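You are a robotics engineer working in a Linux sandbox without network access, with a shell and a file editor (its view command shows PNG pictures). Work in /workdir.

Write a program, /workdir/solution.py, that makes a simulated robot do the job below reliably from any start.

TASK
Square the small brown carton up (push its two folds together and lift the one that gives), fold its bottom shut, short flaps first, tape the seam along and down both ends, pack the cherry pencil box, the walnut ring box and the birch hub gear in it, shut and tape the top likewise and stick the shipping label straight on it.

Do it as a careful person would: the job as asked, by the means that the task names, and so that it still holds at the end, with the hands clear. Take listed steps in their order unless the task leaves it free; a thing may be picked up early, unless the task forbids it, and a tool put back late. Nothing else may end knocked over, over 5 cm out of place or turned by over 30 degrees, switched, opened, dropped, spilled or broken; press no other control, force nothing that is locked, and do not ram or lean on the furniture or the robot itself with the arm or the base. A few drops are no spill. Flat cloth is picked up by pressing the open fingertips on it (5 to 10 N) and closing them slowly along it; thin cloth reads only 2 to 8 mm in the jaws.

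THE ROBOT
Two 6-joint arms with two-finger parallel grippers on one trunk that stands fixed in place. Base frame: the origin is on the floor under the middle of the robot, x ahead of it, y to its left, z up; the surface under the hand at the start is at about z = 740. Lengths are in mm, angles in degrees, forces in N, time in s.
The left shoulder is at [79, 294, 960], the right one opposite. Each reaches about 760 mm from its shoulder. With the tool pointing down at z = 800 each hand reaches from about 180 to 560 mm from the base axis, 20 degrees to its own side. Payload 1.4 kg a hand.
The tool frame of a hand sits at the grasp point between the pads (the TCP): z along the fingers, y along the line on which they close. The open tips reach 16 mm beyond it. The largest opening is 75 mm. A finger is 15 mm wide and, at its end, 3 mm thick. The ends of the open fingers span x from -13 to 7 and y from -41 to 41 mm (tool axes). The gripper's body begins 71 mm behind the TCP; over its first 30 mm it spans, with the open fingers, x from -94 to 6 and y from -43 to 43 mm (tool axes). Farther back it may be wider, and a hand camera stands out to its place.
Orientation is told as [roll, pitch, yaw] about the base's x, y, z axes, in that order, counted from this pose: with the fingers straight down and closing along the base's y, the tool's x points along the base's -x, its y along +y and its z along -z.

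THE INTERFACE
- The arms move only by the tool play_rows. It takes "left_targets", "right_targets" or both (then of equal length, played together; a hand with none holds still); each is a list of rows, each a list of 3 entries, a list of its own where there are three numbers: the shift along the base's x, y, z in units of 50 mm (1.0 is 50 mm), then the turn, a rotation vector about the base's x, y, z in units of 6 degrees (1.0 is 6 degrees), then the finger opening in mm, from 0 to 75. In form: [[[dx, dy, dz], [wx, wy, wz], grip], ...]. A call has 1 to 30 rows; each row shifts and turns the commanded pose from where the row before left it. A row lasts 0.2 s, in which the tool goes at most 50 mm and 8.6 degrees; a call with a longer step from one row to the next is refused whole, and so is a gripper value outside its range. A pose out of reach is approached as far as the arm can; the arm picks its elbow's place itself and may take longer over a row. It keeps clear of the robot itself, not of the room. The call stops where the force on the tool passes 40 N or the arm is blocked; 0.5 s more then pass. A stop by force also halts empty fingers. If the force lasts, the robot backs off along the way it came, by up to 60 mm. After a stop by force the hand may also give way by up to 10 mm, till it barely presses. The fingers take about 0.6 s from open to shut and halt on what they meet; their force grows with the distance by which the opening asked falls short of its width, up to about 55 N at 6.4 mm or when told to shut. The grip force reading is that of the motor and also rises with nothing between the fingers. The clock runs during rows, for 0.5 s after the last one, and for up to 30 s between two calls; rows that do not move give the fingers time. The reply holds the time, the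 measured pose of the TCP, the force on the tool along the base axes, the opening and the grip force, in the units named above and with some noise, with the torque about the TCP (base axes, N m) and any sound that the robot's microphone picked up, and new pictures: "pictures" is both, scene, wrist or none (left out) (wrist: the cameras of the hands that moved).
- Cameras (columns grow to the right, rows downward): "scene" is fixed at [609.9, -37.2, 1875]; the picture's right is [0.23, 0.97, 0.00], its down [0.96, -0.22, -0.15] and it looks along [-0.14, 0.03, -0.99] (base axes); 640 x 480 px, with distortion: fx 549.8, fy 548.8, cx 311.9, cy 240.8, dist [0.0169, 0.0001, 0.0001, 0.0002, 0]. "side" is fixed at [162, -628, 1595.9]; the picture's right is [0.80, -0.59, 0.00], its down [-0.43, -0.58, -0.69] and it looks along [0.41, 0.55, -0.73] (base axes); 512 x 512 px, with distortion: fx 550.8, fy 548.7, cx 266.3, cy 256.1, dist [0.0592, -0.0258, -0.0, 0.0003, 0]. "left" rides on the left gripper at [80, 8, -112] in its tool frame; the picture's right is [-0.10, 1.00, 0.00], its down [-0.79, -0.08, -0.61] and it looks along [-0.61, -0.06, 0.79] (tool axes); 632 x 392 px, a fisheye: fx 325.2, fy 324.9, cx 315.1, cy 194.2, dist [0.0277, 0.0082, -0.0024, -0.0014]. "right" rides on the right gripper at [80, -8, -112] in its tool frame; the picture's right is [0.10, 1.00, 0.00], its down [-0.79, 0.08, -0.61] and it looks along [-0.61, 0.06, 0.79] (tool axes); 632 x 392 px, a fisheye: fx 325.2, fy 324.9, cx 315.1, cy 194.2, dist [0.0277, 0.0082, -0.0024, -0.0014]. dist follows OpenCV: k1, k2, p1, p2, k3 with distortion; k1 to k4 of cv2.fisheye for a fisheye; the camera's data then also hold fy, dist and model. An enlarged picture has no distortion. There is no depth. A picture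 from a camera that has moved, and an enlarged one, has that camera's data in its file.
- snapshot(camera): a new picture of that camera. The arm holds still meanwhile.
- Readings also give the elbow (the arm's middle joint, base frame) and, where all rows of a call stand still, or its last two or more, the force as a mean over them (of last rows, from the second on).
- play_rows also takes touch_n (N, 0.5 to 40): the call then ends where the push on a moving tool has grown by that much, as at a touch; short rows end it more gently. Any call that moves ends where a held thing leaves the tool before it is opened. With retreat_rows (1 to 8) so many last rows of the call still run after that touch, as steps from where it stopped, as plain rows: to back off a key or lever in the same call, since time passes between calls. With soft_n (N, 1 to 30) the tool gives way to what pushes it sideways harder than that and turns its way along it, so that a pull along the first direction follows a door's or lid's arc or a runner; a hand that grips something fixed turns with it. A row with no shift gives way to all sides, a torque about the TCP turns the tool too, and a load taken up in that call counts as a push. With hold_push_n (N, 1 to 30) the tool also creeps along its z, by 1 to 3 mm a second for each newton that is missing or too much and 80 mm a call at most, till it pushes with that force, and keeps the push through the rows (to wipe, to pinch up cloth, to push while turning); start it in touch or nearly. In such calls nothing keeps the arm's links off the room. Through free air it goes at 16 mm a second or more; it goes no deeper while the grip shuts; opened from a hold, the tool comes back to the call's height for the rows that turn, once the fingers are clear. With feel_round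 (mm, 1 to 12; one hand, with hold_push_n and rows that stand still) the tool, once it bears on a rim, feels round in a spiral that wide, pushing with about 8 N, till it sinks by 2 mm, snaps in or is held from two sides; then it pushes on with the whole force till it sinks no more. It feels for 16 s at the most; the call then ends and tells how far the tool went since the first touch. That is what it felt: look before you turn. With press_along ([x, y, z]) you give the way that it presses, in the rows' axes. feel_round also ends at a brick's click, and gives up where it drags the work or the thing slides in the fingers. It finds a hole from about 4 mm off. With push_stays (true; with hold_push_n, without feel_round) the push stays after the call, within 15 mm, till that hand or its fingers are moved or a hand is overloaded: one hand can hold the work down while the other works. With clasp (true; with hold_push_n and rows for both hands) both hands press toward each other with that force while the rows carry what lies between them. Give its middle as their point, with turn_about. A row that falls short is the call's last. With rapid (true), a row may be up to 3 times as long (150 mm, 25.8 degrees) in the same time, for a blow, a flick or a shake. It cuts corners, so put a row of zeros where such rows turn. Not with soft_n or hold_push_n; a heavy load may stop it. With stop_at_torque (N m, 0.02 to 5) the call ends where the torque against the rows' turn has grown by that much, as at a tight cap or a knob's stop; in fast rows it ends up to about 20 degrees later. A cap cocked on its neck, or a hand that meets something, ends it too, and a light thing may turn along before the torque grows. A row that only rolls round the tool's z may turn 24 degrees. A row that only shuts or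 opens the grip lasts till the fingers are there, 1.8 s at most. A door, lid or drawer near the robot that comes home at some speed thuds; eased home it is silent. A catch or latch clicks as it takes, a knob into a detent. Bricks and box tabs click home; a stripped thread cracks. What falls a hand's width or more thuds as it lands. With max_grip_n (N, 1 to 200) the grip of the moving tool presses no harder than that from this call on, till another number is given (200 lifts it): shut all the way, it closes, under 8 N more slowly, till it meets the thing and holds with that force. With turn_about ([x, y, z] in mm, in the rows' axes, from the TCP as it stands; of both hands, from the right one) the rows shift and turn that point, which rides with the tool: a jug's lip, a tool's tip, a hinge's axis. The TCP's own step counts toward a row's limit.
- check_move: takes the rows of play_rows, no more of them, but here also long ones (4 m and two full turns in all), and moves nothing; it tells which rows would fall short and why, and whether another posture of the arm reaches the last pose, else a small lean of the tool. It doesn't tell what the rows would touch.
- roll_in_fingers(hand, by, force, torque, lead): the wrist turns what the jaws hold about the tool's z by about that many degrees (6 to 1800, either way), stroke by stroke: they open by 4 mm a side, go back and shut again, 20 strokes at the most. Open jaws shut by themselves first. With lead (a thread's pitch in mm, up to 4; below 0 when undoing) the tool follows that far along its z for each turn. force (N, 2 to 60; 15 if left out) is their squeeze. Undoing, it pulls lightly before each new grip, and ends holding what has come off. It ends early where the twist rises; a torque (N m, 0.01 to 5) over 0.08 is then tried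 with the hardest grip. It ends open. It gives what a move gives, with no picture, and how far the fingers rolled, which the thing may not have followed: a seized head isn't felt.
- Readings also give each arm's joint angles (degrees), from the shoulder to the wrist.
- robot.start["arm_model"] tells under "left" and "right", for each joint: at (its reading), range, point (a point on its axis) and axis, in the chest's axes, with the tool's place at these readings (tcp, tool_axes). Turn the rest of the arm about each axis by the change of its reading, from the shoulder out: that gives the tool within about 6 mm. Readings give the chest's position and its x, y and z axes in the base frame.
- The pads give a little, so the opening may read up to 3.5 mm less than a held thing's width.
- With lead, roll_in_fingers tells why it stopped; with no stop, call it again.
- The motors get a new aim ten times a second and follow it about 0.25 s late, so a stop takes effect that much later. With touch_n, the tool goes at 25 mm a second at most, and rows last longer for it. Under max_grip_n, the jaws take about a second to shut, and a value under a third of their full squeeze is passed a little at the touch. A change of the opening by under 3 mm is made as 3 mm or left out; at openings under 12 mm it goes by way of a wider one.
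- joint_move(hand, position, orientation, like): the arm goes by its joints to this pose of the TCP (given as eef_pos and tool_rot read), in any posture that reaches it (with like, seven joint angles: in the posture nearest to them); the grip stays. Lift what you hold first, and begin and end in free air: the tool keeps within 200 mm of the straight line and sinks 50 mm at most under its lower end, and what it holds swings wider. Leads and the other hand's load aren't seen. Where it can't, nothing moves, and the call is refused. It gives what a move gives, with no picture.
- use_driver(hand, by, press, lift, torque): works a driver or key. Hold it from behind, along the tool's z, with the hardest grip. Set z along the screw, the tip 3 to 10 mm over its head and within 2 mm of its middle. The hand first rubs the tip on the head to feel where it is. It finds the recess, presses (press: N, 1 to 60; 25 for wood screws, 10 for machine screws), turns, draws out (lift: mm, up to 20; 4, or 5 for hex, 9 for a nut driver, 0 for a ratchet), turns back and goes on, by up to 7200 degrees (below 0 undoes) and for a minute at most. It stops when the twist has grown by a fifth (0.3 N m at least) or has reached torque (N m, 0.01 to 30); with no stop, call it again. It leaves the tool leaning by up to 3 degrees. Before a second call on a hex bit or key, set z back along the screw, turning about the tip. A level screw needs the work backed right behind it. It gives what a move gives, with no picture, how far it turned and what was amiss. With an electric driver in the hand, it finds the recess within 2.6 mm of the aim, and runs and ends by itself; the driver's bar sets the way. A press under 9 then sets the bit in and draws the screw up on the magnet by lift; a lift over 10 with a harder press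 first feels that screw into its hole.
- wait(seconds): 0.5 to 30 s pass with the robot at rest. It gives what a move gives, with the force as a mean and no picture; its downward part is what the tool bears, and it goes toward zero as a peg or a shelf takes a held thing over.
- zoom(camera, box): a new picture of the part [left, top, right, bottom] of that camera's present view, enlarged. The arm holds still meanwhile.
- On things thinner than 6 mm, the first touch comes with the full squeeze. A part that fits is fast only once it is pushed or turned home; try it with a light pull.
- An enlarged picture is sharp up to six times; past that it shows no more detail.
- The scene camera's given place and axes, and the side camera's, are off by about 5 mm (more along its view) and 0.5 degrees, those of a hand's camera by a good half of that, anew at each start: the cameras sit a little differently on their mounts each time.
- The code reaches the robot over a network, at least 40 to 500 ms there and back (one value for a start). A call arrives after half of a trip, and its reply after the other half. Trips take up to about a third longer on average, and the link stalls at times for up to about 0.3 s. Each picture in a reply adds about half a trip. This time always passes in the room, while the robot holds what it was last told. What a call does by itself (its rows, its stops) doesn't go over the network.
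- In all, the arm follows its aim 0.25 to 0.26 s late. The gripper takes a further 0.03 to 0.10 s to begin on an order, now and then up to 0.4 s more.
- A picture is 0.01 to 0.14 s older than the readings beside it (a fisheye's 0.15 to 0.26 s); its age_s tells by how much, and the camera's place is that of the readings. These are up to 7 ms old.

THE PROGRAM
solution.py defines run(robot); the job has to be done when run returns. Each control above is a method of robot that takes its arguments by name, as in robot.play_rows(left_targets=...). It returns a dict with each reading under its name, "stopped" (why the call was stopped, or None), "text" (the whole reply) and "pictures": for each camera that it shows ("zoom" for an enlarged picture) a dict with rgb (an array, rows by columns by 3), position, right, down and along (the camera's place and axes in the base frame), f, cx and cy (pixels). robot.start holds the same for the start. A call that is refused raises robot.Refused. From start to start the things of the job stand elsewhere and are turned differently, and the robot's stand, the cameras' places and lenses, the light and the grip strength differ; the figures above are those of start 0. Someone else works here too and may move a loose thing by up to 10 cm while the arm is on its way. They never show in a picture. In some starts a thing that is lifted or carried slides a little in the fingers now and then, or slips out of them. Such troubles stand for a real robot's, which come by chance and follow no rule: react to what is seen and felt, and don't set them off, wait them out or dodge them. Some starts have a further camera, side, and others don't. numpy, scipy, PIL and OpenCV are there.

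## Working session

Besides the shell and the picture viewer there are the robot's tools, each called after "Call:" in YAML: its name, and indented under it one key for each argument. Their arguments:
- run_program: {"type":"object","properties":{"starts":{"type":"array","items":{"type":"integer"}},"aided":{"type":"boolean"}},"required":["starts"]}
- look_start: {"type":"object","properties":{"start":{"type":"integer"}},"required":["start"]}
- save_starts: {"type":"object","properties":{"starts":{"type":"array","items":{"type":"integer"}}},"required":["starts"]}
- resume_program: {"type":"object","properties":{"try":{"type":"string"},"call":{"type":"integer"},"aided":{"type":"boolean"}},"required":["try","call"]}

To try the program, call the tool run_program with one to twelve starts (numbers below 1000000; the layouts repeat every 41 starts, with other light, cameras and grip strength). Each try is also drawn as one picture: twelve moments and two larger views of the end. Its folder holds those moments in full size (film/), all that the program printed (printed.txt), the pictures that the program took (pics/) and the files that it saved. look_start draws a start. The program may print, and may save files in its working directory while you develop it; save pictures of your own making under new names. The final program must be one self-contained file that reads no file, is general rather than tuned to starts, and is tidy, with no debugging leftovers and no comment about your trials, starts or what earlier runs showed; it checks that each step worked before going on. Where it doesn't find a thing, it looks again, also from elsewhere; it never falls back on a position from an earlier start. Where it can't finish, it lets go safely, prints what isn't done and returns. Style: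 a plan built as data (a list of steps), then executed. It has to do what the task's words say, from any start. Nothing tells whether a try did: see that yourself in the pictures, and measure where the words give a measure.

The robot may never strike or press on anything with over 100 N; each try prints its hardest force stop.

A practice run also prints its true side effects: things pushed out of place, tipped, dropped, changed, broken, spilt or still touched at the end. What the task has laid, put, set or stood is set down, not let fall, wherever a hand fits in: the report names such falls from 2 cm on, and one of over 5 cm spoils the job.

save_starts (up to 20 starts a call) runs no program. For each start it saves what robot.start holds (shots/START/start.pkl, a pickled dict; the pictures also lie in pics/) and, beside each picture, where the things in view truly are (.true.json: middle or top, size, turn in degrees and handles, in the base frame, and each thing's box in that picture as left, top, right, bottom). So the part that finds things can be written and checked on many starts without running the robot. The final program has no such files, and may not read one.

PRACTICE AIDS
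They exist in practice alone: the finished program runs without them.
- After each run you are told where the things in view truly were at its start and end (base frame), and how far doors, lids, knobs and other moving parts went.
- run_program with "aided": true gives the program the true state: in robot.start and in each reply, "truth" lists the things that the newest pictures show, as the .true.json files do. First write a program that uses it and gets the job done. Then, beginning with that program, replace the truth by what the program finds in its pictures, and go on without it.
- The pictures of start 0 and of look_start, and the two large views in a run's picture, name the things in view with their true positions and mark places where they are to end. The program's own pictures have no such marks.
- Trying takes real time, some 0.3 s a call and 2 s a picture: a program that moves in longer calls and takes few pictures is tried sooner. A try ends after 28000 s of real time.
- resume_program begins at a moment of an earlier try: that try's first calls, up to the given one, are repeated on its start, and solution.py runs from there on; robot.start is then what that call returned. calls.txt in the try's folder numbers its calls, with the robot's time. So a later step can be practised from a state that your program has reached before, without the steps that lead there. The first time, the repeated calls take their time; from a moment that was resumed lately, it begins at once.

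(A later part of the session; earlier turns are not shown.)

```bash
cd /workdir && cat src/e_job.py src/f_form.py
```

```text
# ----------------------------------------------------------------------------- the workplace

PARKED = vec(-10, -25, 110, 55, 90, 0)
WORK_YAW = -39.0                                        # the carton's heading at which both arms reach all they must


def together(*poses):
    """Waypoints by hand, from a row of poses of both hands."""
    return {hand: [pose[hand] for pose in poses] for hand in poses[0]}


def backed(at, by, grip=None):
    """The same pose, drawn back along the fingers."""
    return At(at.p - by * at.R[:, 2], at.R, at.grip if grip is None else grip, STILL)


def raised(at, by, grip=None):
    return At(at.p + by * Z, at.R, at.grip if grip is None else grip, STILL)


class Job:
    """The robot and what it knows of the things on the table."""

    def __init__(self, rig):
        self.rig, self.eyes, self.arms = rig, rig.eyes, rig.arms
        self.move, self.left, self.right = rig.move, rig.left, rig.right
        self.box, self.spot, self.fixtures, self.places = None, None, [], {}

    def blocks(self, *without):
        blocks = self.fixtures + (self.box.plates() if self.box else [])
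        return blocks + [block for thing, place in self.places.items() if thing not in without
                         for block in set_down(thing.bulk, *place)]

    def go(self, **goals):
        for hand, goal in goals.items():
            self.rig.travel(hand, goal, self.blocks())

    def park(self, *hands):
        self.go(**{hand: PARKED for hand in hands if norm(self.arms[hand].q - PARKED) > 10})

    def look_from_elsewhere(self, hand, target, sights, **options):
        q, sight = self.eyes.vantage(hand, target, self.blocks(), sights, **options)
        self.go(**{hand: q})
        sights.append(sight)
        return self.eyes.look(hand)

    def fit_box(self, views, **spread):
        """Fits the carton's outline; the numbers named may be about so far from what is believed."""
        loose = dict.fromkeys(NUMBERS[4:], 1.5) if self.box.shear > 5 else {}
        spread = {'x': 12, 'y': 12, 'yaw': 5, **loose, **spread}

        def model(numbers):
            return self.box.but(**dict(zip(spread, numbers))).plates()

        guess = np.array([self.box[name] for name in spread])
        turned = [guess + a * (np.arange(len(guess)) == 2) for a in (0, -8, 8, -16, 16, -26, 26)]
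        guesses = [guess] + [search(self.eyes.updated(view), model, turned, 120)[0] for view in views[:2]]
        found = self.eyes.locate(views, model, guesses, list(spread.values()))
        if found is not None:
            self.box = self.box.but(**dict(zip(spread, found)))
        return found is not None

    def fit_thing(self, views, thing):
        place = self.places[thing]
        turned = [place + (0, 0, a) for a in np.linspace(-45, 45, 13) if abs(a) <= thing.period / 2]
        guesses = [place] + [search(self.eyes.updated(view), thing.model, turned, 130, thing.kind, step=5)[0] for view in views]
        found = self.eyes.locate(views, thing.model, guesses, (10, 10, 6), kind=thing.kind)
        if found is not None:
            self.places[thing] = found
        return found is not None

    def seek(self, name, fits, middle, size, hands, free):
        """Looks from above and from these hands until the views fit; the free hands may move for a better look."""
        views, sights = [self.eyes.look(around=middle, size=size)] + [self.eyes.look(hand) for hand in hands], []
        for hand in (*free, *free, None):
            if fits(views):
                return
            if hand:
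                views = [self.look_from_elsewhere(hand, middle, sights), self.eyes.look(around=middle, size=size)]
        raise Fault(f'the {name} is not to be seen')

    def find(self, thing, *hands, free=()):
        middle = thing.model(self.places[thing])[0].c
        self.seek(thing.name, lambda views: self.fit_thing(views, thing), middle, thing.span + 240, hands, free)
        return self.places[thing]

    def find_box(self, *hands, free=(), **spread):
        self.seek('carton', lambda views: self.fit_box(views, **spread), self.box.middle, 520, hands, free)
        return self.box

    def study_box(self, hands=HANDS, looks=2, **spread):
        """Looks at the carton from several sides, which also tells where the hands truly are."""
        views, sights = [self.eyes.look(around=self.box.middle, size=520)], []
        for hand in hands:
            for _ in range(looks):
                views.append(self.look_from_elsewhere(hand, self.box.middle, sights))
            self.park(hand)
        if not self.fit_box(views, **spread):
            self.find_box(free=hands, **spread)
        return self.box


# ----------------------------------------------------------------------------- picking and putting

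class Hold:
    """A hand's hold on a thing: the fingertips and the tool axes, in the thing's own axes."""

    def __init__(self, hand, thing, tip, R):
        self.hand, self.thing, self.tip, self.R = hand, thing, vec(*tip), R
        self.opening = min(75, thing.width + 30)

    def at(self, place, up=0, back=0, grip=None):
        axes = turn(place[2] * Z)
        return backed(At(vec(place[0], place[1], TABLE + up) + axes @ self.tip, axes @ self.R), back, grip)

    def in_hand(self, points):
        return (points - self.tip) @ self.R + TIP

    def cargo(self):
        return np.c_[self.in_hand(self.thing.balls[:, :3]), self.thing.balls[:, 3]]

    def ease(self, job, place, blocks):
        """How much the arm has to spare, in its joints and all round, when it takes the thing there."""
        q = np.array([job.arms[self.hand].joints(self.at(place, *offset)) for offset in ((0, 0), (25, 70))])
        if leeway(q).min() < 9:
            return leeway(q).min() - 9
        balls = arm_balls(self.hand, q, self.opening)
        room = [block.gap(balls).min() for block in blocks] + [(balls[:, 4:, 2] - balls[:, 4:, 3]).min() - TABLE + 8]
        return min(leeway(q).min() - 9, gap_to_trunk(balls).min() - 15, 2 * min(room) - 10)


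def easiest(job, holds):
    """Of these holds on a thing, the easiest and the thing's place as it counts for that hold; None if none will do."""
    thing, blocks = holds[0].thing, job.blocks(holds[0].thing)
    ways = [(hold, job.places[thing] + (0, 0, a)) for hold in holds for a in range(0, 360, thing.period)]
    ease = [min(hold.ease(job, place, blocks), 25) for hold, place in ways]
    return ways[np.argmax(ease)] if max(ease) >= 0 else None


def check_hold(job, hold):
    if not -5 < job.arms[hold.hand].width - hold.thing.width < 3:
        raise Fault(f'the {hold.thing.name} is not in the fingers')


def pick(job, *holds):
    """Takes a thing up from the table by one of these holds."""
    thing = holds[0].thing
    for _ in range(4):
        if not (way := easiest(job, holds)):
            raise Fault(f'the {thing.name} is out of reach')
        hold, job.places[thing] = way
        hand, arm = hold.hand, job.arms[hold.hand]
        job.go(**{hand: hold.at(job.places[thing], 25, 70, hold.opening)})
        place = job.find(thing, hand, free=[hand])
        if norm(arm.goal.p - hold.at(place, 25, 70).p) < 20:
            break
    else:
        raise Fault(f'the {thing.name} does not stay in place')
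    job.move(15, **{hand: [hold.at(place, 25, 40), hold.at(place, 25, 10)]})
    job.rig.settle(hand)
    job.move(8, **{hand: hold.at(place)})
    job.move(rows=5, **{hand: At(grip=0)})
    job.rig.show('grip', [hand])
    check_hold(job, hold)
    arm.load, arm.cargo = (thing.weight, hold.in_hand(thing.middle)), hold.cargo()
    del job.places[thing]
    job.move(15, **{hand: [hold.at(place, 30), hold.at(place, 50, 60)]})
    check_hold(job, hold)
    return hold


def release(job, hold, by):
    arm = job.arms[hold.hand]
    check_hold(job, hold)
    arm.load = arm.cargo = None
    job.move(rows=2, **{hold.hand: At(push=-1 * Z)})
    job.move(rows=4, **{hold.hand: At(grip=min(75, hold.thing.width + by), push=STILL)})


def put(job, hold, place):
    """Sets what is held down on the table."""
    hand = hold.hand
    job.arms[hand].point = TIP
    job.go(**{hand: hold.at(place, 50, 60)})
    job.move(15, **{hand: [hold.at(place, 30), hold.at(place, 15)]})
    job.move(5, **{hand: hold.at(place)})
    release(job, hold, 30)
    job.move(20, **{hand: hold.at(place, 25, 70)})
    job.places[hold.thing] = np.array(place, float)

# ----------------------------------------------------------------------------- forming the carton

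def at_fold(box, hand, out, up, lean):
    """The shut fingers beyond one fold of the flat carton, their flat side toward it."""
    inward = SIDE[hand] * box.u
    return At(box.middle * LEVEL - (186 + out) * inward + (TABLE + up) * Z, aim(tan(lean) * inward - Z, box.up), 0, STILL)


def open_flat(job):
    """Pushes the two folds together and lifts the right one, so that the carton opens into a tube."""
    lean = {LEFT: 22, RIGHT: 0}
    job.go(**{hand: at_fold(job.box, hand, 20, 90, lean[hand]) for hand in HANDS})
    box = job.find_box(*HANDS)
    u, out = box.u, {LEFT: 10, RIGHT: 18}
    job.move(**{hand: at_fold(box, hand, out[hand], 14, lean[hand]) for hand in HANDS})
    job.move(6, **{hand: At(at_fold(box, hand, out[hand], -4, 0).p, push=-5 * Z) for hand in HANDS})
    for hand in HANDS:
        print('touch', hand, job.eyes.touched(hand, TABLE + 3 * sin(lean[hand])))
    job.move(8, left=At(job.left.now.p, push=10 * u - 24 * Z), right=at_fold(box, RIGHT, -4, 4, 0))
    job.move(rows=4, right=At(at_fold(box, RIGHT, -6, 4, 0).p, push=-14 * u))
    job.move(rows=4, right=At(push=-22 * u))
    job.rig.show('pushed')
    corner = box.middle * LEVEL + TABLE * Z + ((job.left.now.p - box.middle) @ u + LENGTH + 3) * u

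    def lifting(angle, force=0, out=6):
        return At(corner + (out + WIDTH * cos(angle)) * u + (1 + WIDTH * sin(angle) - np.interp(angle, (10, 60), (0, 18))) * Z,
                  aim(-tan(np.interp(angle, (28, 70, 90), (0, 5, 20))) * u - Z, box.up), 0, -force * u)

    job.move(rows=4, right=lifting(9, 22))
    job.move(right=[lifting(a, np.interp(a, (10, 16, 25, 35, 60, 75), (22, 20, 14, 10, 4, 2)))
                    for a in (11, 13, 16, *range(20, 86, 5))])
    job.rig.show('up')
    job.move(right=[*map(lifting, (70, 55, 40, 25)), lifting(20, out=46), raised(lifting(20, out=46), 110)])
    job.move(rows=3, left=At(push=STILL))
    job.move(left=At(job.left.goal.p - 25 * u + 110 * Z))
    middle = corner - (LENGTH - WIDTH * cos(26)) / 2 * u
    job.box = box.but(x=middle[0], y=middle[1], shear=26)
    if job.find_box(*HANDS, free=HANDS, shear=10)['shear'] < 14:
        raise Fault('the carton stayed flat')


def stand_on_flaps(job):
    """Pinches the upper bottom flap of the lying tube and swings the tube onto its top flaps."""
    def swinging(angle, way, up=0, grip=None, back=0, pitch=0):
        box, end = job.box, job.box.but(ON_FLAPS, x=job.spot[0] - 10, y=job.spot[1] - 15, yaw=-75)
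        u = heading(box.yaw + way * (end.yaw - box.yaw))
        rim = turn(-angle * u) @ np.cross(u, Z)
        hinge = (1 - way) * (box.crease(FAR)[0] - 40 * box.u) + way * (end.crease(FAR)[0] - 40 * end.u)
        hinge[2] = TABLE + (HEIGHT + FLAP) * sin(angle) + (5 + WIDTH * sin(box.shear)) * cos(angle) + up
        inward = -turn(-pitch * u) @ rim
        return At(hinge + 52 * rim - back * inward, aim(inward + tan(30) * u, -u), grip, STILL)

    job.park(RIGHT)
    job.go(left=swinging(0, 0, 50, 55, 25, 38))
    job.find_box(LEFT, shear=3)
    job.move(left=swinging(0, 0, -4, 55, 25, 38))
    job.move(10, left=swinging(0, 0, -2, 55, -8, 38))
    job.move(rows=5, left=swinging(0, 0, 15, 0, -4, 38))
    job.rig.show('pinch')
    if job.left.width < 1.2:
        job.move(left=backed(job.left.goal, 40, 55))
        raise Fault('the fingers missed the bottom flap')
    job.move(20, left=[swinging(38, 0.1, 25), swinging(60, 0.6, 25), swinging(90, 1, 25)])
    job.move(8, left=swinging(90, 1, -1))
    job.move(rows=3, left=At(grip=30))
    job.move(left=backed(job.left.goal, 80))
    job.box = job.box.but(ON_FLAPS, x=job.spot[0] - 10, y=job.spot[1] - 15, yaw=-75)
    job.study_box([LEFT], 1, shear=5)


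def on_diagonal(box, shear, out=0, up=0, force=0):
    """The sides of the shut fingers on the two sharp corners of the standing tube."""
    diagonal, poses = unit(LENGTH * box.u + WIDTH * box.s), {}
    ahead = cos(52) * np.cross(Z, diagonal) - sin(52) * Z
    half = np.hypot(LENGTH + WIDTH * cos(shear), WIDTH * sin(shear)) / 2
    for hand in HANDS:
        inward = SIDE[hand] * diagonal
        poses[hand] = At(box.middle - (half + 5 + out) * inward + 30 * ahead + up * Z,
                         aim(ahead + tan(17) * inward, np.cross(diagonal, -ahead)), 0, force * inward)
    return poses


def square_up(job):
    """Squeezes the long diagonal past square, so far that the tube springs back square."""
    shear = 138
    for attempt in range(4):
        job.go(**on_diagonal(job.box, job.box.shear, 45, 60))
        box = job.find_box(*HANDS, shear=4)
        job.move(**on_diagonal(box, box.shear, 25))
        job.move(8, **together(on_diagonal(box, box.shear, 3),
                               *(on_diagonal(box, a, force=3) for a in np.linspace(box.shear + 15, shear, 4))))
        job.rig.show('squeezed'); job.rig.seen()
        job.move(10, **together(on_diagonal(box, 100), on_diagonal(box, 80, 25)))
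        job.move(**on_diagonal(box, 80, 45, 110))
        job.box = box.but(yaw=yaw_of(LENGTH * box.u + WIDTH * box.s) - atan2(WIDTH, LENGTH), shear=88)
        box = job.find_box(*HANDS, shear=10)
        if box.shear > 86.5:
            return
        shear += 90 - box.shear
    raise Fault('the carton does not stay square')
```

```bash
cd /workdir && cat src/g_flaps.py src/h_tape.py src/i_turn.py src/j_pack.py
```

```text
# ----------------------------------------------------------------------------- the flaps

def pinching_short_flap(box, flap, angle=0, force=0):
    """The right hand's hold on either short flap."""
    hinge, crease, inward = box.crease(flap)
    along = cos(angle) * Z + sin(angle) * inward
    return At(hinge + 20 * crease + 46 * along, aim(tan(47 if flap == LEFT else 55) * crease - along, -crease), None, -force * Z)


def pinch(job, hand, pose, flaps):
    """Takes a flap between the fingers; pose gives the grasp for the carton as it is found."""
    job.go(**{hand: backed(pose(job.box), 65, 50)})
    job.find_box(hand, **flaps)
    job.move(15, **{hand: [backed(pose(job.box), 50), pose(job.box)]})
    job.move(rows=4, **{hand: At(grip=0)})
    job.rig.show('pinch', [hand])
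    if job.arms[hand].width < 1.2:
        job.move(20, **{hand: [At(grip=40), backed(pose(job.box), 65)]})
        raise Fault('the fingers missed the flap')


def let_go(job, hand, back=85, grip=30):
    job.move(rows=3, **{hand: At(grip=grip, push=STILL)})
    job.move(20, **{hand: backed(job.arms[hand].goal, back)})


def take_short_flap(job, flap):
    """Pinches a short flap and carries the carton by it to its place of work."""
    job.park(LEFT)
    pinch(job, RIGHT, lambda box: pinching_short_flap(box, flap, box[flap]), dict(shear=3, right=5))
    start, job.box = job.box, job.box.but(x=job.spot[0], y=job.spot[1], yaw=WORK_YAW)
    lift = (start.stance == ON_FLAPS) * 6
    job.move(10, 3, right=[raised(pinching_short_flap(box, flap, -lift), 2 * lift + 1) for box in (start, job.box)])
    job.rig.seen()
    job.move(6, 3, right=pinching_short_flap(job.box, flap))


def shift_box(job):
    take_short_flap(job, RIGHT)
    let_go(job, RIGHT)
    job.find_box(RIGHT, free=[RIGHT], shear=3, right=5)


def crease_short_flap(job, flap):
    """Breaks a short flap's stiff crease by bending it in the fingers."""
    take_short_flap(job, flap)
    job.move(8, 4, right=[pinching_short_flap(job.box, flap, a, force=2) for a in (10, 25, 40, 58)])
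    job.rig.seen()
    job.move(8, 6, right=[pinching_short_flap(job.box, flap, a, force=1) for a in (40, 27, 22)])
    let_go(job, RIGHT)
    job.box = job.box.but(**{flap: 24})


def on_flap(box, flap, angle, radius, R, force=0, along=0):
    """The shut fingertips on the outside of a flap that is folded by this angle."""
    hinge, crease, inward = box.crease(flap)
    way, outside = sin(angle) * inward + cos(angle) * Z, sin(angle) * Z - cos(angle) * inward
    thick = BOARD / 2 + np.abs(outside @ R) @ vec(7.5, 3, 0)
    return At(hinge + along * crease + radius * way + thick * outside, R, 0, -force * outside)


def on_short_flap(box, hand, angle, force=0, radius=None):
    inward = box.crease(hand)[2]
    if hand == LEFT:
        lean, tilt = np.interp(angle, (0, 60, 90, 120, 150), (25, 35, 35, 28, 15)), np.interp(angle, (0, 45, 120), (20, 12, 4))
        along, camera = 0, -inward
    else:
        lean, tilt = np.interp(angle, (0, 60, 90), (12, 20, 24)), np.interp(angle, (0, 45, 90), (35, 28, 24))
        along, camera = np.interp(angle, (45, 90), (0, 14)), -inward - tan(np.interp(angle, (0, 90), (36, 44))) * box.w
    return on_flap(box, hand, angle, radius or np.interp(angle, (30, 90), (68, 62)),
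                   aim(tan(lean) * inward + tan(tilt) * box.w - Z, camera), force, along)


def fold_short_flaps(job):
    """Pushes both short flaps in; the left is bent so far that it stays, the right hand keeps the right one down."""
    def pushing(angle, force=0, radius=None):
        return {hand: on_short_flap(job.box, hand, min(angle, end), force, radius)
                for hand, end in ((LEFT, 180), (RIGHT, 92))}

    start = min(job.box[LEFT], job.box[RIGHT])
    job.go(**dict(reversed(pushing(start - 25, 0, 125).items())))
    job.find_box(*HANDS, shear=3, left=5, right=5)
    job.move(15, **together(pushing(start - 28, 0, 72), pushing(start - 12)))
    job.move(8, **together(*(pushing(a, np.interp(a - start, (0, 25), (0.5, 4.2))) for a in np.linspace(start, 92, 6))))
    job.rig.show('92'); job.rig.seen()
    job.move(8, **together(*(pushing(a, 4) for a in (110, 130, 156))))
    job.rig.show('156'); job.rig.seen()
    job.move(10, **together(pushing(130, 3), pushing(110, 2.5), pushing(92, 2.5)))
    job.move(15, left=[on_short_flap(job.box, LEFT, 60), on_short_flap(job.box, LEFT, 25, 0, 130)])
    job.box = job.box.but(left=88, right=90)


def pinching_far_flap(box, angle=0, moment=0):
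    along = cos(angle) * Z - sin(angle) * box.w
    return At(box.crease(FAR)[0] - 83 * box.u + 48 * along, aim(tan(60) * box.u - along, -along), None,
              -4 * moment * Z, moment * box.u)


def on_near_flap(box, angle, force=0, radius=None):
    R = aim(tan(np.interp(angle, (0, 90), (33, 40))) * box.w - tan(np.interp(angle, (0, 90), (18, 28))) * box.u - Z, -box.w)
    return on_flap(box, NEAR, angle, radius or np.interp(angle, (50, 90), (68, 60)), R, force, np.interp(angle, (40, 90), (0, 15)))


def on_far_flap(box, angle, force=0, radius=None, grip=26):
    """The left hand's farther finger on the far flap; at the end the nearer one is on the near flap."""
    at = on_flap(box, FAR, angle, radius or np.interp(angle, (40, 90), (66, 62)), aim(tan(38) * box.u - Z, -box.u), force, -30)
    return At(at.p - (grip / 2 + np.interp(angle, (60, 90), (3, 1.5))) * box.w, at.R, grip, at.push)


def braced(path, hold):
    """The right hand's path, while the left, which holds the carton as given, pushes back."""
    return {RIGHT: path, LEFT: [At(hold.p, hold.R, None, hold.push[:3] - at.push[:3] * LEVEL,
                                   hold.push[3:] - np.cross(at.p - hold.p, at.push[:3]) * Z / 1000) for at in path]}


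def fold_long_flaps(job):
    """The left hand bends the far flap over the short ones, which frees the right hand to push the near one shut."""
    pinch(job, LEFT, lambda box: pinching_far_flap(box, box[FAR]), dict(shear=3))
    box = job.box
    job.move(8, 4, left=[pinching_far_flap(box, a, m) for a, m in ((8, 0.12), (20, 0.2), (32, 0.25), (44, 0.3))])
    job.rig.show('far'); job.rig.seen()
    hold = job.left.goal
    job.move(10, right=raised(job.right.goal, 12))
    job.move(right=on_flap(box, RIGHT, 15, 110, on_short_flap(box, RIGHT, 15).R, along=-20))
    job.box = box.but(far=42, right=86)
    job.go(right=on_near_flap(box, -20, 0, 125))
    box = job.find_box(RIGHT, x=6, y=6, yaw=3, shear=3, far=6)
    job.move(15, right=on_near_flap(box, -14, 0, 68))
    for angles in ((0, 12, 25), (38, 50), (62, 75), (85, 93)):
        job.move(8, **braced([on_near_flap(box, a, np.interp(a, (0, 25), (1, 6.5))) for a in angles], hold))
        job.rig.show(f'near {angles[-1]}'); job.rig.seen()


def hold_long_flaps(job):
    """The left hand leaves the far flap, pushes it shut from outside and ends with a finger on either long flap."""
    job.move(rows=3, right=At(on_near_flap(job.box, 90).p, push=-15 * Z), left=At(push=job.left.push * 0.7))
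    job.move(8, left=pinching_far_flap(job.box, 26, 0.05))
    let_go(job, LEFT, 70)
    job.box = job.box.but(near=90, right=90, left=90, far=20)
    job.go(left=on_far_flap(job.box, -5, 0, 135))
    box = job.find_box(LEFT, shear=2, far=8)
    job.move(rows=3, right=At(on_near_flap(box, 90).p, push=-15 * Z))
    job.move(15, left=[on_far_flap(box, box[FAR] - 22, 0, 100), on_far_flap(box, box[FAR] - 16)])
    for angles in ((box[FAR], 35, 48), (62, 76, 88)):
        job.move(8, left=[on_far_flap(box, a, np.interp(a, (box[FAR], 45), (1, 6))) for a in angles])
        job.rig.show(f'far {angles[-1]}'); job.rig.seen()
    job.move(rows=5, left=on_far_flap(box, 90, 19), right=At(push=-4 * Z))
    job.move(15, right=backed(job.right.goal, 60))
    job.box = box.but(far=90)
    job.find_box(RIGHT, shear=2, far=3, near=3)
    job.rig.show('held')

# ----------------------------------------------------------------------------- the tape gun

ROLLER, ROLLER_RADIUS = vec(141.5, -50.5, 31), 12.0
FOR_TURNING = Hold(RIGHT, GUN, (-60, -17.5, 8), aim(tan(32) * X - Z, -X))
FOR_TAPING = Hold(RIGHT, GUN, (-47, -17.5, 9), aim(tan(15) * X - Z, X))


def place_for_gun(job):
    """The place nearest to the gun's own where the right hand can take it by either hold."""
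    home, others = job.places[GUN], job.blocks(GUN)
    line = range(-120, 121, 15)
    places = [vec(x, y, a) + home for x in line for y in line for a in range(0, 91, 6)]

    def cost(place):
        return norm((place - home) * LEVEL + (turn(place[2] * Z) - turn(home[2] * Z)) @ GUN.middle) + (place - home)[2] / 4

    for place in sorted(places, key=cost):
        qs = np.array([job.right.joints(hold.at(place, up)) for hold in (FOR_TURNING, FOR_TAPING) for up in (0, 100)])
        if leeway(qs).min() > 11:
            balls = placed(GUN.balls, vec(place[0], place[1], TABLE), turn(place[2] * Z))
            if min(block.gap(np.vstack([balls, *arm_balls(RIGHT, qs, 60)])) for block in others) > 15:
                return place
    raise Fault('there is no room to turn the tape gun')


def turn_gun(job):
    place = place_for_gun(job)
    put(job, pick(job, FOR_TURNING), place)


def take_gun(job):
    job.right.point = pick(job, FOR_TAPING).in_hand(ROLLER)


def rolling(box, along, up, lean=0, push=None):
    """The gun hanging over the seam with its roller here, its handle leaning toward the left end."""
    down = sin(lean) * box.u - cos(lean) * Z
    return At(box.at(along, 0, up), aim(-box.w, down) @ FOR_TAPING.R, None, push)


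def press_roller(job, at):
    """Presses the roller on, and learns from where it comes to rest how far off it was believed to be."""
    arm, way = job.right, unit(at.push[:3])
    job.move(rows=4, right=at)
    job.rig.rest()
    beyond = (arm.now.p - at.p) @ way
    print('   beyond', beyond, arm.now.p - at.p)
    if abs(beyond) > 22:
        raise Fault('the roller does not bear on the carton')
    arm.point = arm.point - beyond * way @ arm.now.R


def on_far_edge(box, up=0, push=STILL):
    return At(box.at(-92, 60, 5 + up), aim(tan(52) * box.u - tan(36) * box.w - Z, -box.u), 0, push)


WALL, TOP = LENGTH / 2 + BOARD + ROLLER_RADIUS, BOARD / 2 + ROLLER_RADIUS


def roll(job, speed, *poses):
    job.move(speed, right=[rolling(job.box, *pose) for pose in poses])


def tape_right_end(job):
    box, u = job.box, job.box.u
    job.go(right=rolling(box, WALL + 35, 45, 0, STILL))
    roll(job, 15, (WALL + 22, 0), (WALL + 18, -50))
    job.rig.settle(RIGHT)
    roll(job, 5, (WALL + 2, -50))
    press_roller(job, rolling(box, WALL, -50, 0, -5.5 * u))
    roll(job, 6, (WALL, -48), (WALL, -7)); job.see('wall')
    job.move(rows=2, right=At(push=STILL))
    roll(job, 5, (WALL + 1, 6), (WALL - 7, TOP + 2), (WALL - 21, TOP + 2)); job.where('over')
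    press_roller(job, rolling(box, WALL - 21, TOP, 0, -7 * Z))
    roll(job, 8, (WALL - 23, TOP), (45, TOP, 0, -9 * Z)); job.see('top')


def tape_left_end(job):
    box, u = job.box, job.box.u
    job.move(rows=3, left=At(push=STILL))
    job.move(15, left=[raised(job.left.goal, 25), on_far_edge(box, 25)])
    job.move(6, left=on_far_edge(box))
    job.move(rows=4, left=on_far_edge(box, 0, -20 * Z)); job.rig.show('edge'); job.rig.seen()
    roll(job, 10, (-30, TOP, 25, -7 * Z), (22 - WALL, TOP, 50, -6 * Z)); job.see('end',-90)
    job.move(rows=2, right=At(push=STILL))
    roll(job, 5, (7 - WALL, TOP + 2, 55), (-WALL - 3, 5, 55), (-WALL - 2, -9, 55)); job.where('round')
    press_roller(job, rolling(box, -WALL, -9, 55, 5.5 * u)); job.see('left',-110)
    job.rig.seen()
    roll(job, 6, (-WALL, -11, 55), (-WALL, -50, 55)); job.see('down',-110)
    roll(job, 6, (-WALL, -52, 42, 4 * u)); job.where('42')
    roll(job, 6, (-WALL - 3, -53, 33, 2 * u)); job.where('33')
    roll(job, 6, (-WALL - 12, -53, 22, STILL)); job.where('22')
    roll(job, 12, (-WALL - 35, -45, 15), (-WALL - 35, 0, 15)); job.rig.seen()

# ----------------------------------------------------------------------------- turning the carton over

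AXIS = 68.0                                             # from the taped bottom to the line about which the carton turns
ROLL_OVER = ((430, -70, 250, -56, 50), (462, -30, 310, -73, 80), (480, 5, 235, -85, 118), (415, 15, 90, -85, 180))


def clasping(x, y, height, yaw, roll, out=0, force=0):
    """Two left fingertips on the left end, which turn the carton, and the shut right ones as a pivot on the right end."""
    middle, u, w = vec(x, y, TABLE + height), heading(yaw), heading(yaw + 90)
    lean, toward, tilt = (np.interp(roll, (0, 50, 80, 118, 180), angles) for angles in
                          ((40, 13, -7, -24, -43), (28, 32, 36, 38, 34), (60, 60, 52, 42, 32)))
    down = turn(-roll * u) @ -Z
    return {LEFT: At(middle - (LENGTH / 2 + BOARD + 7.5 * abs(sin(lean)) + out) * u, aim(u + tan(lean) * down, down), 70, force * u),
            RIGHT: At(middle + (LENGTH / 2 + BOARD + 3 + out) * u, aim(sin(tilt) * w - cos(tilt) * Z - tan(toward) * u, 0.3 * u - w),
                      0, -force * u)}


def turn_over(job):
    """Clasps the carton by its ends and rolls it over in the air, so that it stands on its taped bottom."""
    def standing_there(up=0, **options):
        return clasping(*job.box.middle[:2], FLAP + HEIGHT + BOARD - AXIS + up, job.box.yaw + job.box.shear - 90, 0, **options)

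    def set_down_there(up=0, **options):
        return clasping(x, y, AXIS + up, yaw, 180, **options)

    x, y, _, yaw, _ = ROLL_OVER[-1]
    job.go(**standing_there(40, out=32))
    job.find_box(*HANDS, shear=2)
    job.move(10, **standing_there(out=15))
    job.rig.settle(*HANDS)
    job.move(5, **standing_there())
    job.move(rows=5, **standing_there(force=8)); job.rig.show('clasp'); job.rig.seen()
    job.move(12, 4, **together(standing_there(12, force=8), standing_there(24, force=8), clasping(*ROLL_OVER[0], force=8))); job.rig.show('up'); job.rig.seen()
    for pose in ROLL_OVER[1:]:
        job.move(12, 4, **clasping(*pose, force=8)); job.rig.show('roll'); job.rig.seen()
    job.move(5, **set_down_there(-3, force=8)); job.rig.show('down'); job.rig.seen()
    job.move(rows=5, **set_down_there())
    job.move(10, **together(set_down_there(3, out=15), set_down_there(10, out=40)))
    job.box = Box((x, y, yaw, 90, 0, 0, 0, 0), UPRIGHT)
    job.find_box(*HANDS, free=HANDS, shear=3)

# ----------------------------------------------------------------------------- packing

def across(hand, thing, lean, x=0):
    """A hold across a thing, the fingers leaning along it."""
    return Hold(hand, thing, (x, 0, GRIP_HEIGHT[thing] + 7 * sin(lean)), aim(tan(lean) * X - Z, -X))


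GRIP_HEIGHT = {PENCIL_BOX: 13, RING_BOX: 17, GEAR: 16}
PACKING = {GEAR: (across(LEFT, GEAR, 5), (12, 28), 15),                 # the hold, the fingertips' place in the carton, their tilt
           RING_BOX: (across(LEFT, RING_BOX, 35), (73, 33), 18),
           PENCIL_BOX: (across(LEFT, PENCIL_BOX, 35, 45), (72, -26), -12)}
FLOOR = TABLE + 2.5 * BOARD


def lies_ready(job, thing, place, blocks):
    """Whether the thing is out of the carton's way there, and the left hand can take it for packing."""
    balls = placed(thing.balls, vec(place[0], place[1], TABLE), turn(place[2] * Z))
    return min(block.gap(balls) for block in job.reserved()) > 0 and any(
        PACKING[thing][0].ease(job, place + (0, 0, a), blocks) > 3 for a in range(0, 360, thing.period))


def lay_ready(job, thing):
    """Moves a thing, if need be from one hand to the other, to where it lies ready."""
    holds = {hand: [across(hand, thing, lean, x) for lean in (0, 20, 35, 48) for x in (0, -40, 40) if abs(x) < thing.span / 3]
             for hand in HANDS}
    for _ in range(3):
        blocks, start = job.blocks(thing), job.places[thing]
        if lies_ready(job, thing, start, blocks):
            return
        hand = LEFT if easiest(job, holds[LEFT]) else RIGHT
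        job.park(OTHER[hand])
        hold = pick(job, *holds[hand])
        places = [vec(x, y, a) for x in range(240, 660, 20) for y in range(-100, 480, 20) for a in range(-90, 91, 30)]
        for place in sorted(places, key=lambda p: norm((p - (420, 330, 0)) * (1, 1, 0.3))):
            balls = placed(thing.balls, vec(place[0], place[1], TABLE), turn(place[2] * Z))
            if (job.bare(balls) and hold.ease(job, place, blocks) > 0 and min(block.gap(balls) for block in blocks) > 35
                    and (hand == RIGHT or lies_ready(job, thing, place, blocks))):
                break
        else:
            place = start
        put(job, hold, place)
    raise Fault(f'there is no good place for the {thing.name}')


def pack(job, thing):
    """Sets a thing down in the carton; the hand leans so that it and its camera pass between the flaps."""
    hold, place, tilt = PACKING[thing]
    half = thing.bulk[0].half[1] if thing is not GEAR else 27

    def inside(up):
        box = job.box
        height = FLOOR + hold.tip[2] * cos(tilt) + half * abs(sin(tilt)) + up
        return At(box.at(*place) * LEVEL + height * Z, turn(tilt * box.u) @ hold.at((0, 0, box.yaw)).R, None, STILL)

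    lay_ready(job, thing)
    pick(job, hold)
    job.go(left=inside(195))
    check_hold(job, hold)
    job.find_box(LEFT, shear=2)
    job.move(15, left=inside(150))
    for up in (110, 55):
        job.rig.settle(LEFT)
        job.move(8, left=inside(up)); job.rig.show(f'in {up}', [LEFT]); job.rig.seen()
    job.move(6, left=inside(1)); job.rig.show('down', [LEFT]); job.rig.seen(); job.rig.dlook('side', job.box.at(), 330, 'in')
    job.rig.rest()
    if job.left.now.p[2] > inside(14).p[2]:
        raise Fault(f'the {thing.name} does not reach the bottom of the carton')
    release(job, hold, 10)
    job.move(10, left=inside(185)); job.rig.seen()
```

```bash
cd /workdir && cat dev/harness.py dev/e.py dev/d.sh dev/x.sh dev/last.sh dev/dry.py; ls runs/071*; cat runs/071*/printed.txt | tail -30
```

```text
# ---- dev harness
import pickle, json, traceback, sys
np.set_printoptions(precision=1, suppress=True, linewidth=220)
_log = open('log.txt', 'a') if __name__ == '<run_path>' else None
_print = print
def print(*a): _print(*a, file=_log, flush=True)
def dproject(c, P):
    d = P - c['position']; return np.stack([c['cx'] + c['f'] * (d @ c['right']) / (d @ c['along']), c['cy'] + c['f'] * (d @ c['down']) / (d @ c['along'])], -1)
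THINGS = {t.name: t for t in (*ITEMS, LABEL, GUN)}
def _enc(o):
    if isinstance(o, Thing): return '@' + o.name
    if type(o).__module__ in ('<run_path>', '__main__', __name__) and hasattr(o, '__dict__') and not callable(o): return ('__obj__', type(o).__name__, _enc(o.__dict__))
    if isinstance(o, dict): return {_enc(k): _enc(v) for k, v in o.items()}
    if isinstance(o, list): return [_enc(v) for v in o]
    return o
def _dec(o):
    if isinstance(o, str) and o[:1] == '@': return THINGS[o[1:]]
    if isinstance(o, tuple) and len(o) == 3 and isinstance(o[0], str) and o[0] == '__obj__':
        x = object.__new__(globals()[o[1]]); x.__dict__.update(_dec(o[2])); return x
    if isinstance(o, dict): return {_dec(k): _dec(v) for k, v in o.items()}
    if isinstance(o, list): return [_dec(v) for v in o]
    return o
class DevRig(Rig):
    def __init__(s, robot, resume=None):
        if resume: robot.start['pictures'] = pickle.load(open(f'/workdir/shots/{resume[0].split("start")[1]}/start.pkl', 'rb'))['pictures']
        Rig.__init__(s, robot); s.n = 0; s.mem = {}; s.states = {}
        if resume:
            st = pickle.load(open(f'/workdir/runs/{resume[0]}/states.pkl', 'rb')); s.states = {k: v for k, v in st.items() if k <= resume[1]}
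            d = _dec(pickle.loads(st[resume[1]])); s.arms, s.mem, s.n = d['arms'], d['mem'], resume[1]; s.left, s.right = s.arms[LEFT], s.arms[RIGHT]; s.dcams = st[-1]; s.eyes.scene_error, s.eyes.doubt = d['eyes']; [a.__dict__.setdefault('trim', np.zeros(6)) for a in s.arms.values()]
        else: s.dcams = s.states[-1] = {k: {**robot.start['pictures'][k], 'rgb': robot.start['pictures'][k]['rgb'].shape} for k in ('scene', 'side') if k in robot.start['pictures']}
    def keep(s):
        if hasattr(s, 'job'): s.mem['job'] = {k: v for k, v in s.job.__dict__.items() if k not in ('rig', 'eyes', 'arms', 'move', 'left', 'right')}
        s.states[s.n] = pickle.dumps(_enc(dict(arms=s.arms, mem=s.mem, eyes=(s.eyes.scene_error, s.eyes.doubt)))); pickle.dump(s.states, open('states.pkl', 'wb'))
    def call(s, control, **a):
        r = Rig.call(s, control, **a); s.n += 1
        if control == 'play_rows':
            x = [l for l in r['text'].splitlines() if not l.startswith(('clock', 'left_', 'right_', 'chest')) and 'joints allow' not in l and 'picture' not in l]
            if x or r['stopped']: print(f'   [{s.n}] >>', str(x)[:170])
        s.keep(); return r
    def show(s, tag='', hands=HANDS):
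        if not getattr(s, 'verbose', False): return
        t = f"[{s.n}] {tag} t={s.reply.get('clock')}"
        for h in hands:
            a = s.arms[h]; t += f"\n    {h[0]} p={a.now.p} e={a.now.p-a.goal.p} er={turn_of(a.now.R@a.goal.R.T)} F={a.force} w={a.width} q={np.round(a.q).astype(int)}"
        print(t); s.keep()
    def dsave(s, name, p):
        cv2.imwrite(f'v{s.n:03d}_{name}.png', p['rgb'][:, :, ::-1])
        pickle.dump(dict(cam={k: v for k, v in p.items() if k != 'rgb'}, truth=s.reply.get('truth'), arms=_enc(s.arms)), open(f'v{s.n:03d}_{name}.pkl', 'wb'))
    def dlook(s, cam, P, size, name):
        if cam in HANDS: s.dsave(name, s.call('snapshot', camera=cam)['pictures'][cam]); return
        c = s.dcams[cam]; u = dproject(c, np.asarray(P, float)); h, w = c['rgb'][:2]
        k = size / 2 * c['f'] / norm(P - np.array(c['position'])); kx = k * w / h
        s.dsave(name, s.call('zoom', camera=cam, box=[int(b) for b in (max(0, u[0] - kx), max(0, u[1] - k), min(w, u[0] + kx), min(h, u[1] + k))])['pictures']['zoom'])
    def oracle(s, **paths):
        import re
        rows = {}
        for h, path in paths.items():
            a = copy.copy(s.arms[h]); last = a.sent; rows[h + '_targets'] = []
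            for at in path:
                p, R = a.command(At(grip=0, push=STILL).after(a.goal).after(a.goal) if at is None else at.after(a.goal)); rows[h + '_targets'].append([((p - last[0]) / 50).tolist(), (turn_of(R @ last[1].T) / 6).tolist(), float(a.grip)]); last = p, R
        if 'DRY' in globals(): return ''
        t = s.robot.check_move(**rows)['text']; m = re.findall(r'(\w)\w+ hand would fall short: row (\d+).*?: (.*?); short by ([\d.]+)', t)
        return ' '.join(f'{h}{k}{"A" if "other arm" in w else "B" if "body" in w else "J"}' for h, k, w, d in m) or ('ok' if 'every row' in t else t[:60])
    def truth(s):
        t = s.reply.get('truth') or []
        if isinstance(t, dict): t = t['things']
        return {x['name'].replace('small brown carton ', ''): x for x in t}
    def carton(s):
        T = s.truth(); o = ''
        if 'small brown carton' in T:
            x = T['small brown carton']; o += f"C {x['centre']} yaw {x['yaw']} tilt {x['tilt']} "
        o += ' '.join(f"{''.join(w[0] for w in k.split())}={x['now']:.0f}" for k, x in sorted(T.items(), key=lambda kv: kv[0].split()[1:]+kv[0].split()[:1]) if 'now' in x)
        print('   ', o)
    def seen(s):
        if 'DRY' in globals(): return
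        s.call('snapshot', camera='scene'); s.carton()
    def sketch(s, views, blocks, name, others=()):
        for k, v in enumerate(views):
            v = s.eyes.updated(v); im = np.ascontiguousarray(v.rgb[:, :, ::-1].astype(np.uint8))
            for p in outline(v, blocks, others)[2]: cv2.circle(im, tuple(int(round(c * 8)) for c in p), 9, (0, 255, 0), -1, cv2.LINE_AA, 3)
            cv2.imwrite(f'v{s.n:03d}_{name}{k}.png', im)
class DevJob(Job):
    def __init__(s, robot, resume=None):
        rig = DevRig(robot, resume); Job.__init__(s, rig); s.sk = True
        s.__dict__.update(rig.mem.get('job', {})); rig.job = s
        if s.__dict__.pop('things', None): sp = s.spot; s.stub(22); s.spot = sp
    def fit_box(s, views, **spread):
        if 'DRY' in globals(): return True
        pickle.dump(_enc(dict(views=[dict(v.__dict__, rgb=v.rgb.astype(np.uint8), images={}) for v in views], box=s.box, spread=spread, arms=s.arms, eyes=(s.eyes.scene_error, s.eyes.doubt), truth=s.rig.truth())), open(f'f{s.rig.n:03d}.pkl', 'wb'))
        b0 = s.box; e0 = {h: a.now.p for h, a in s.arms.items()}; ok = Job.fit_box(s, views, **spread); z, cov, cnt = s.eyes.last
        T = s.rig.truth(); x = T.get('small brown carton'); t = ''
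        if x:
            f = s.box.crease(NEAR)[0] - 50.5 * s.box.up
            if s.box.stance == UPRIGHT: f = s.box.crease(FAR)[0] - 50.5 * Z
            t = f"err {f - x['centre']} {wrap(s.box.yaw - x['yaw'], 180):.1f}"
        print(f"[{s.rig.n}] fit {ok} {s.box.numbers} d={(s.box.numbers - b0.numbers)[:4]} cnt={cnt.tolist()} |s|={norm(z[len(spread) + 3:]):.1f} {t} tips", *[s.arms[h].now.p - e0[h] for h in HANDS]); s.rig.carton()
        if s.sk: s.rig.sketch(views, s.box.plates(), 'fit')
        s.rig.keep(); return ok
    def where(job, n): job.rig.rest(); box=job.box; A=np.c_[box.u,box.w,Z]; print(f'[{job.rig.n}]',n,(job.right.now.p-box.at())@A,'er',turn_of(job.right.now.R@job.right.goal.R.T)@A,'F',job.right.force@A); job.rig.keep()
    def see(job, n, al=90, up=-10): job.where(n); job.rig.dlook('side', job.box.at(al,0,up), 260, n)
    def fit_thing(s, views, thing):
        if 'DRY' in globals(): return True
        pickle.dump(_enc(dict(views=[dict(v.__dict__, rgb=v.rgb.astype(np.uint8), images={}) for v in views], place=s.places[thing], thing=thing.name, arms=s.arms, eyes=(s.eyes.scene_error, s.eyes.doubt), truth=s.rig.truth())), open(f't{s.rig.n:03d}.pkl', 'wb'))
        p0 = s.places[thing]; ok = Job.fit_thing(s, views, thing); z, cov, cnt = s.eyes.last; p = s.places[thing]
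        t = [f"true {x['centre']} {x['yaw']}" for k, x in s.rig.truth().items() if thing.name in k and 'feeder' not in k]
        print(f"[{s.rig.n}] {thing.name} {ok} {p} d={p - p0} cnt={cnt.tolist()} |s|={norm(z[3:]):.1f}", *t)
        if s.sk: s.rig.sketch(views, thing.model(p), 'fit')
        s.rig.keep(); return ok
    def stub(s, st):
        T = json.load(open(f'/workdir/shots/{st}/pics/000_scene.true.json')); T = {x['name']: x for x in (T['things'] if isinstance(T, dict) else T)}
        s.places = {t: vec(*x['centre'][:2], x['yaw'] + 90 * (t is LABEL)) for t in (*ITEMS, LABEL) for k, x in T.items() if t.name in k and 'feeder' not in k}; s.places[GUN] = vec(439, -449, 10)
        s.fixtures = [Block((850, 0, 880), (300, 500, 280)), Block((400, 800, 1000), (1200, 400, 1000))]; s.spot = vec(420, 15)
if 'DRY' in globals(): Eyes.look = lambda s, *a, **k: None; Rig.rest = lambda s: None
def run(robot):
    try: exp(robot)
    except Exception: print(traceback.format_exc()[-700:])
DevJob.reserved = lambda s: [lying(415, 15, -85, (320, 250, 100)), lying(432, -55, -39, (330, 250, 100))]
DevJob.bare = lambda s, balls: balls[:, 0].min() > 280 and balls[:, 1].max() < 460
def exp(robot):
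    j = DevJob(robot,('070_start22',282)); b=j.rig; b.verbose=True; j.sk=False
    for t in PACKING:
        pack(j,t); print('PACKED',t.name,b.n)
    j.park(LEFT); b.dlook('scene',j.box.at(),300,'all')
#!/bin/bash
cd /workdir; dev/x.sh && python3 dev/dry.py $1 2>&1 | awk '{ if ($0 ~ /lee=-|lee=[0-7]\(|trunk=-|trunk=1?[0-9] |arms=-|arms=[12]?[0-9]$/ || $0 !~ /lee=/) print }' | tail -25
#!/bin/bash
cd /workdir; cat src/[a-z]_*.py dev/harness.py dev/e.py > solution.py; python3 -m py_compile solution.py
#!/bin/bash
# print the newest run's output and build a montage of its saved pictures
cd /workdir; rm -f dev/t.png; d=$(ls -d runs/* | sort | tail -1); echo $d; sed 's/ [bflr]tf=[-0-9]*//g; s/ bw=[0-9]*//; s/ rw=[0-9]*//' $d/log.txt | cut -c1-230 | tail -${3:-80}
ls $d/v*.png >/dev/null 2>&1 && python3 dev/mont.py dev/t.png ${1:-3} ${2:-1.0} $d/v*.png
import sys,os,pickle,builtins
os.makedirs('/tmp/dry',exist_ok=True); os.chdir('/tmp/dry')
G={'__name__':'dry','DRY':True}; exec(compile(open('/workdir/solution.py').read(),'solution.py','exec'),G); globals().update({k:v for k,v in G.items() if k not in('print','__name__')})
G['print']=lambda *a: None; G['DRY']=True
class Fake:
    start=pickle.load(open(f'/workdir/shots/{sys.argv[1] if len(sys.argv)>1 else 22}/start.pkl','rb')); Refused=RuntimeError
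def play(s,paths,pictures='none',**kw):
    fr=[f for f in traceback.extract_stack() if f.filename=='solution.py']; fr=fr[min(1,len(fr)-1)] if fr[min(1,len(fr)-1)].name not in ('move','go','park','travel','glide') else fr[0]; o=f"{fr.name}:{fr.lineno} "; B={}
    for h in HANDS:
        a=s.arms[h]; path=paths.get(h,[a.goal]); q=np.array([a.joints(at) for at in path]); B[h]=arm_balls(h,q,path[-1].grip); q0=q-a.error[:6]
        if h in paths:
            m=np.minimum(q0-LIMITS[:,0],LIMITS[:,1]-q0).min(0); o+=f"{h[0]} n={len(q)} lee={m.min():.0f}(J{m.argmin()+1}) trunk={gap_to_trunk(B[h]).min():.0f} table={(B[h][...,2]-B[h][...,3]).min()-740:.0f} dq={np.abs(np.diff(np.vstack([a.q,q]),axis=0)).max():.0f} | "
            for at in path: a.sent=a.command(at)
            a.reading=forward(h,a.q-a.error[:6]-a.error[6:12]-a.give)[:2]; a.width=max(a.grip,2.6); G["check_hold"]=lambda *a:None
    print(o+f"arms={gap_between(B[LEFT],B[RIGHT]).min():.0f}"); return {'stopped':None,'text':''}
D=G['DevRig']; D.play=play; D.dlook=lambda *a:None; D.carton=lambda *a:None; D.keep=lambda s:None
L0=G['exp'].__code__.co_firstlineno-1
G['exp'](Fake())
calls.txt
film
film.png
log.txt
pics
printed.txt
solution.py
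states.pkl
t286.pkl
```

```bash
cd /workdir && cat runs/071*/log.txt | cut -c1-250; cat runs/071*/calls.txt | tail -14 | cut -c1-200; ls runs/071*/film runs/071*/pics | tail -30
```

```text
[286] hub gear True [588.9 227.  -20.7] d=[-2.1 -1.  -0.7] cnt=[[0, 0], [37, 35]] |s|=0.1 true [591.0, 228.0, 754.0] -50.0
[294] grip t=495.2
    l p=[585.8 228.8 756.1] e=[-3.1  1.8 -2.3] er=[0.1 0.4 0.2] F=[-6.6  1.2  0.4] w=0.0 q=[  8  53  73  34  86 -12]
Traceback (most recent call last):
  File "solution.py", line 1652, in run
    try: exp(robot)
         ~~~^^^^^^^
  File "solution.py", line 1659, in exp
    pack(j,t); print('PACKED',t.name,b.n)
    ~~~~^^^^^
  File "solution.py", line 1523, in pack
    lay_ready(job, thing)
    ~~~~~~~~~^^^^^^^^^^^^
  File "solution.py", line 1500, in lay_ready
    hold = pick(job, *holds[hand])
  File "solution.py", line 1054, in pick
    check_hold(job, hold)
    ~~~~~~~~~~^^^^^^^^^^^
  File "solution.py", line 1032, in check_hold
    raise Fault(f'the {hold.thing.name} is not in the fingers')
<run_path>.Fault: the hub gear is not in the fingers

281 475.7 s play_rows
282 476.0 s zoom
283 480.9 s play_rows
284 482.3 s wait
285 482.6 s zoom
286 482.9 s snapshot
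287 485.6 s play_rows
288 487.0 s wait
289 487.9 s play_rows
290 489.3 s wait
291 490.3 s play_rows
292 491.7 s wait
293 493.5 s play_rows
294 495.2 s play_rows
runs/071_start22/film:
00_425s.png
01_425s.png
02_448s.png
03_448s.png
04_448s.png
05_448s.png
06_476s.png
07_476s.png
08_476s.png
09_476s.png
10_495s.png
11_495s.png

runs/071_start22/pics:
331_zoom.json
331_zoom.png
334_zoom.json
334_zoom.png
335_left.json
335_left.png
```

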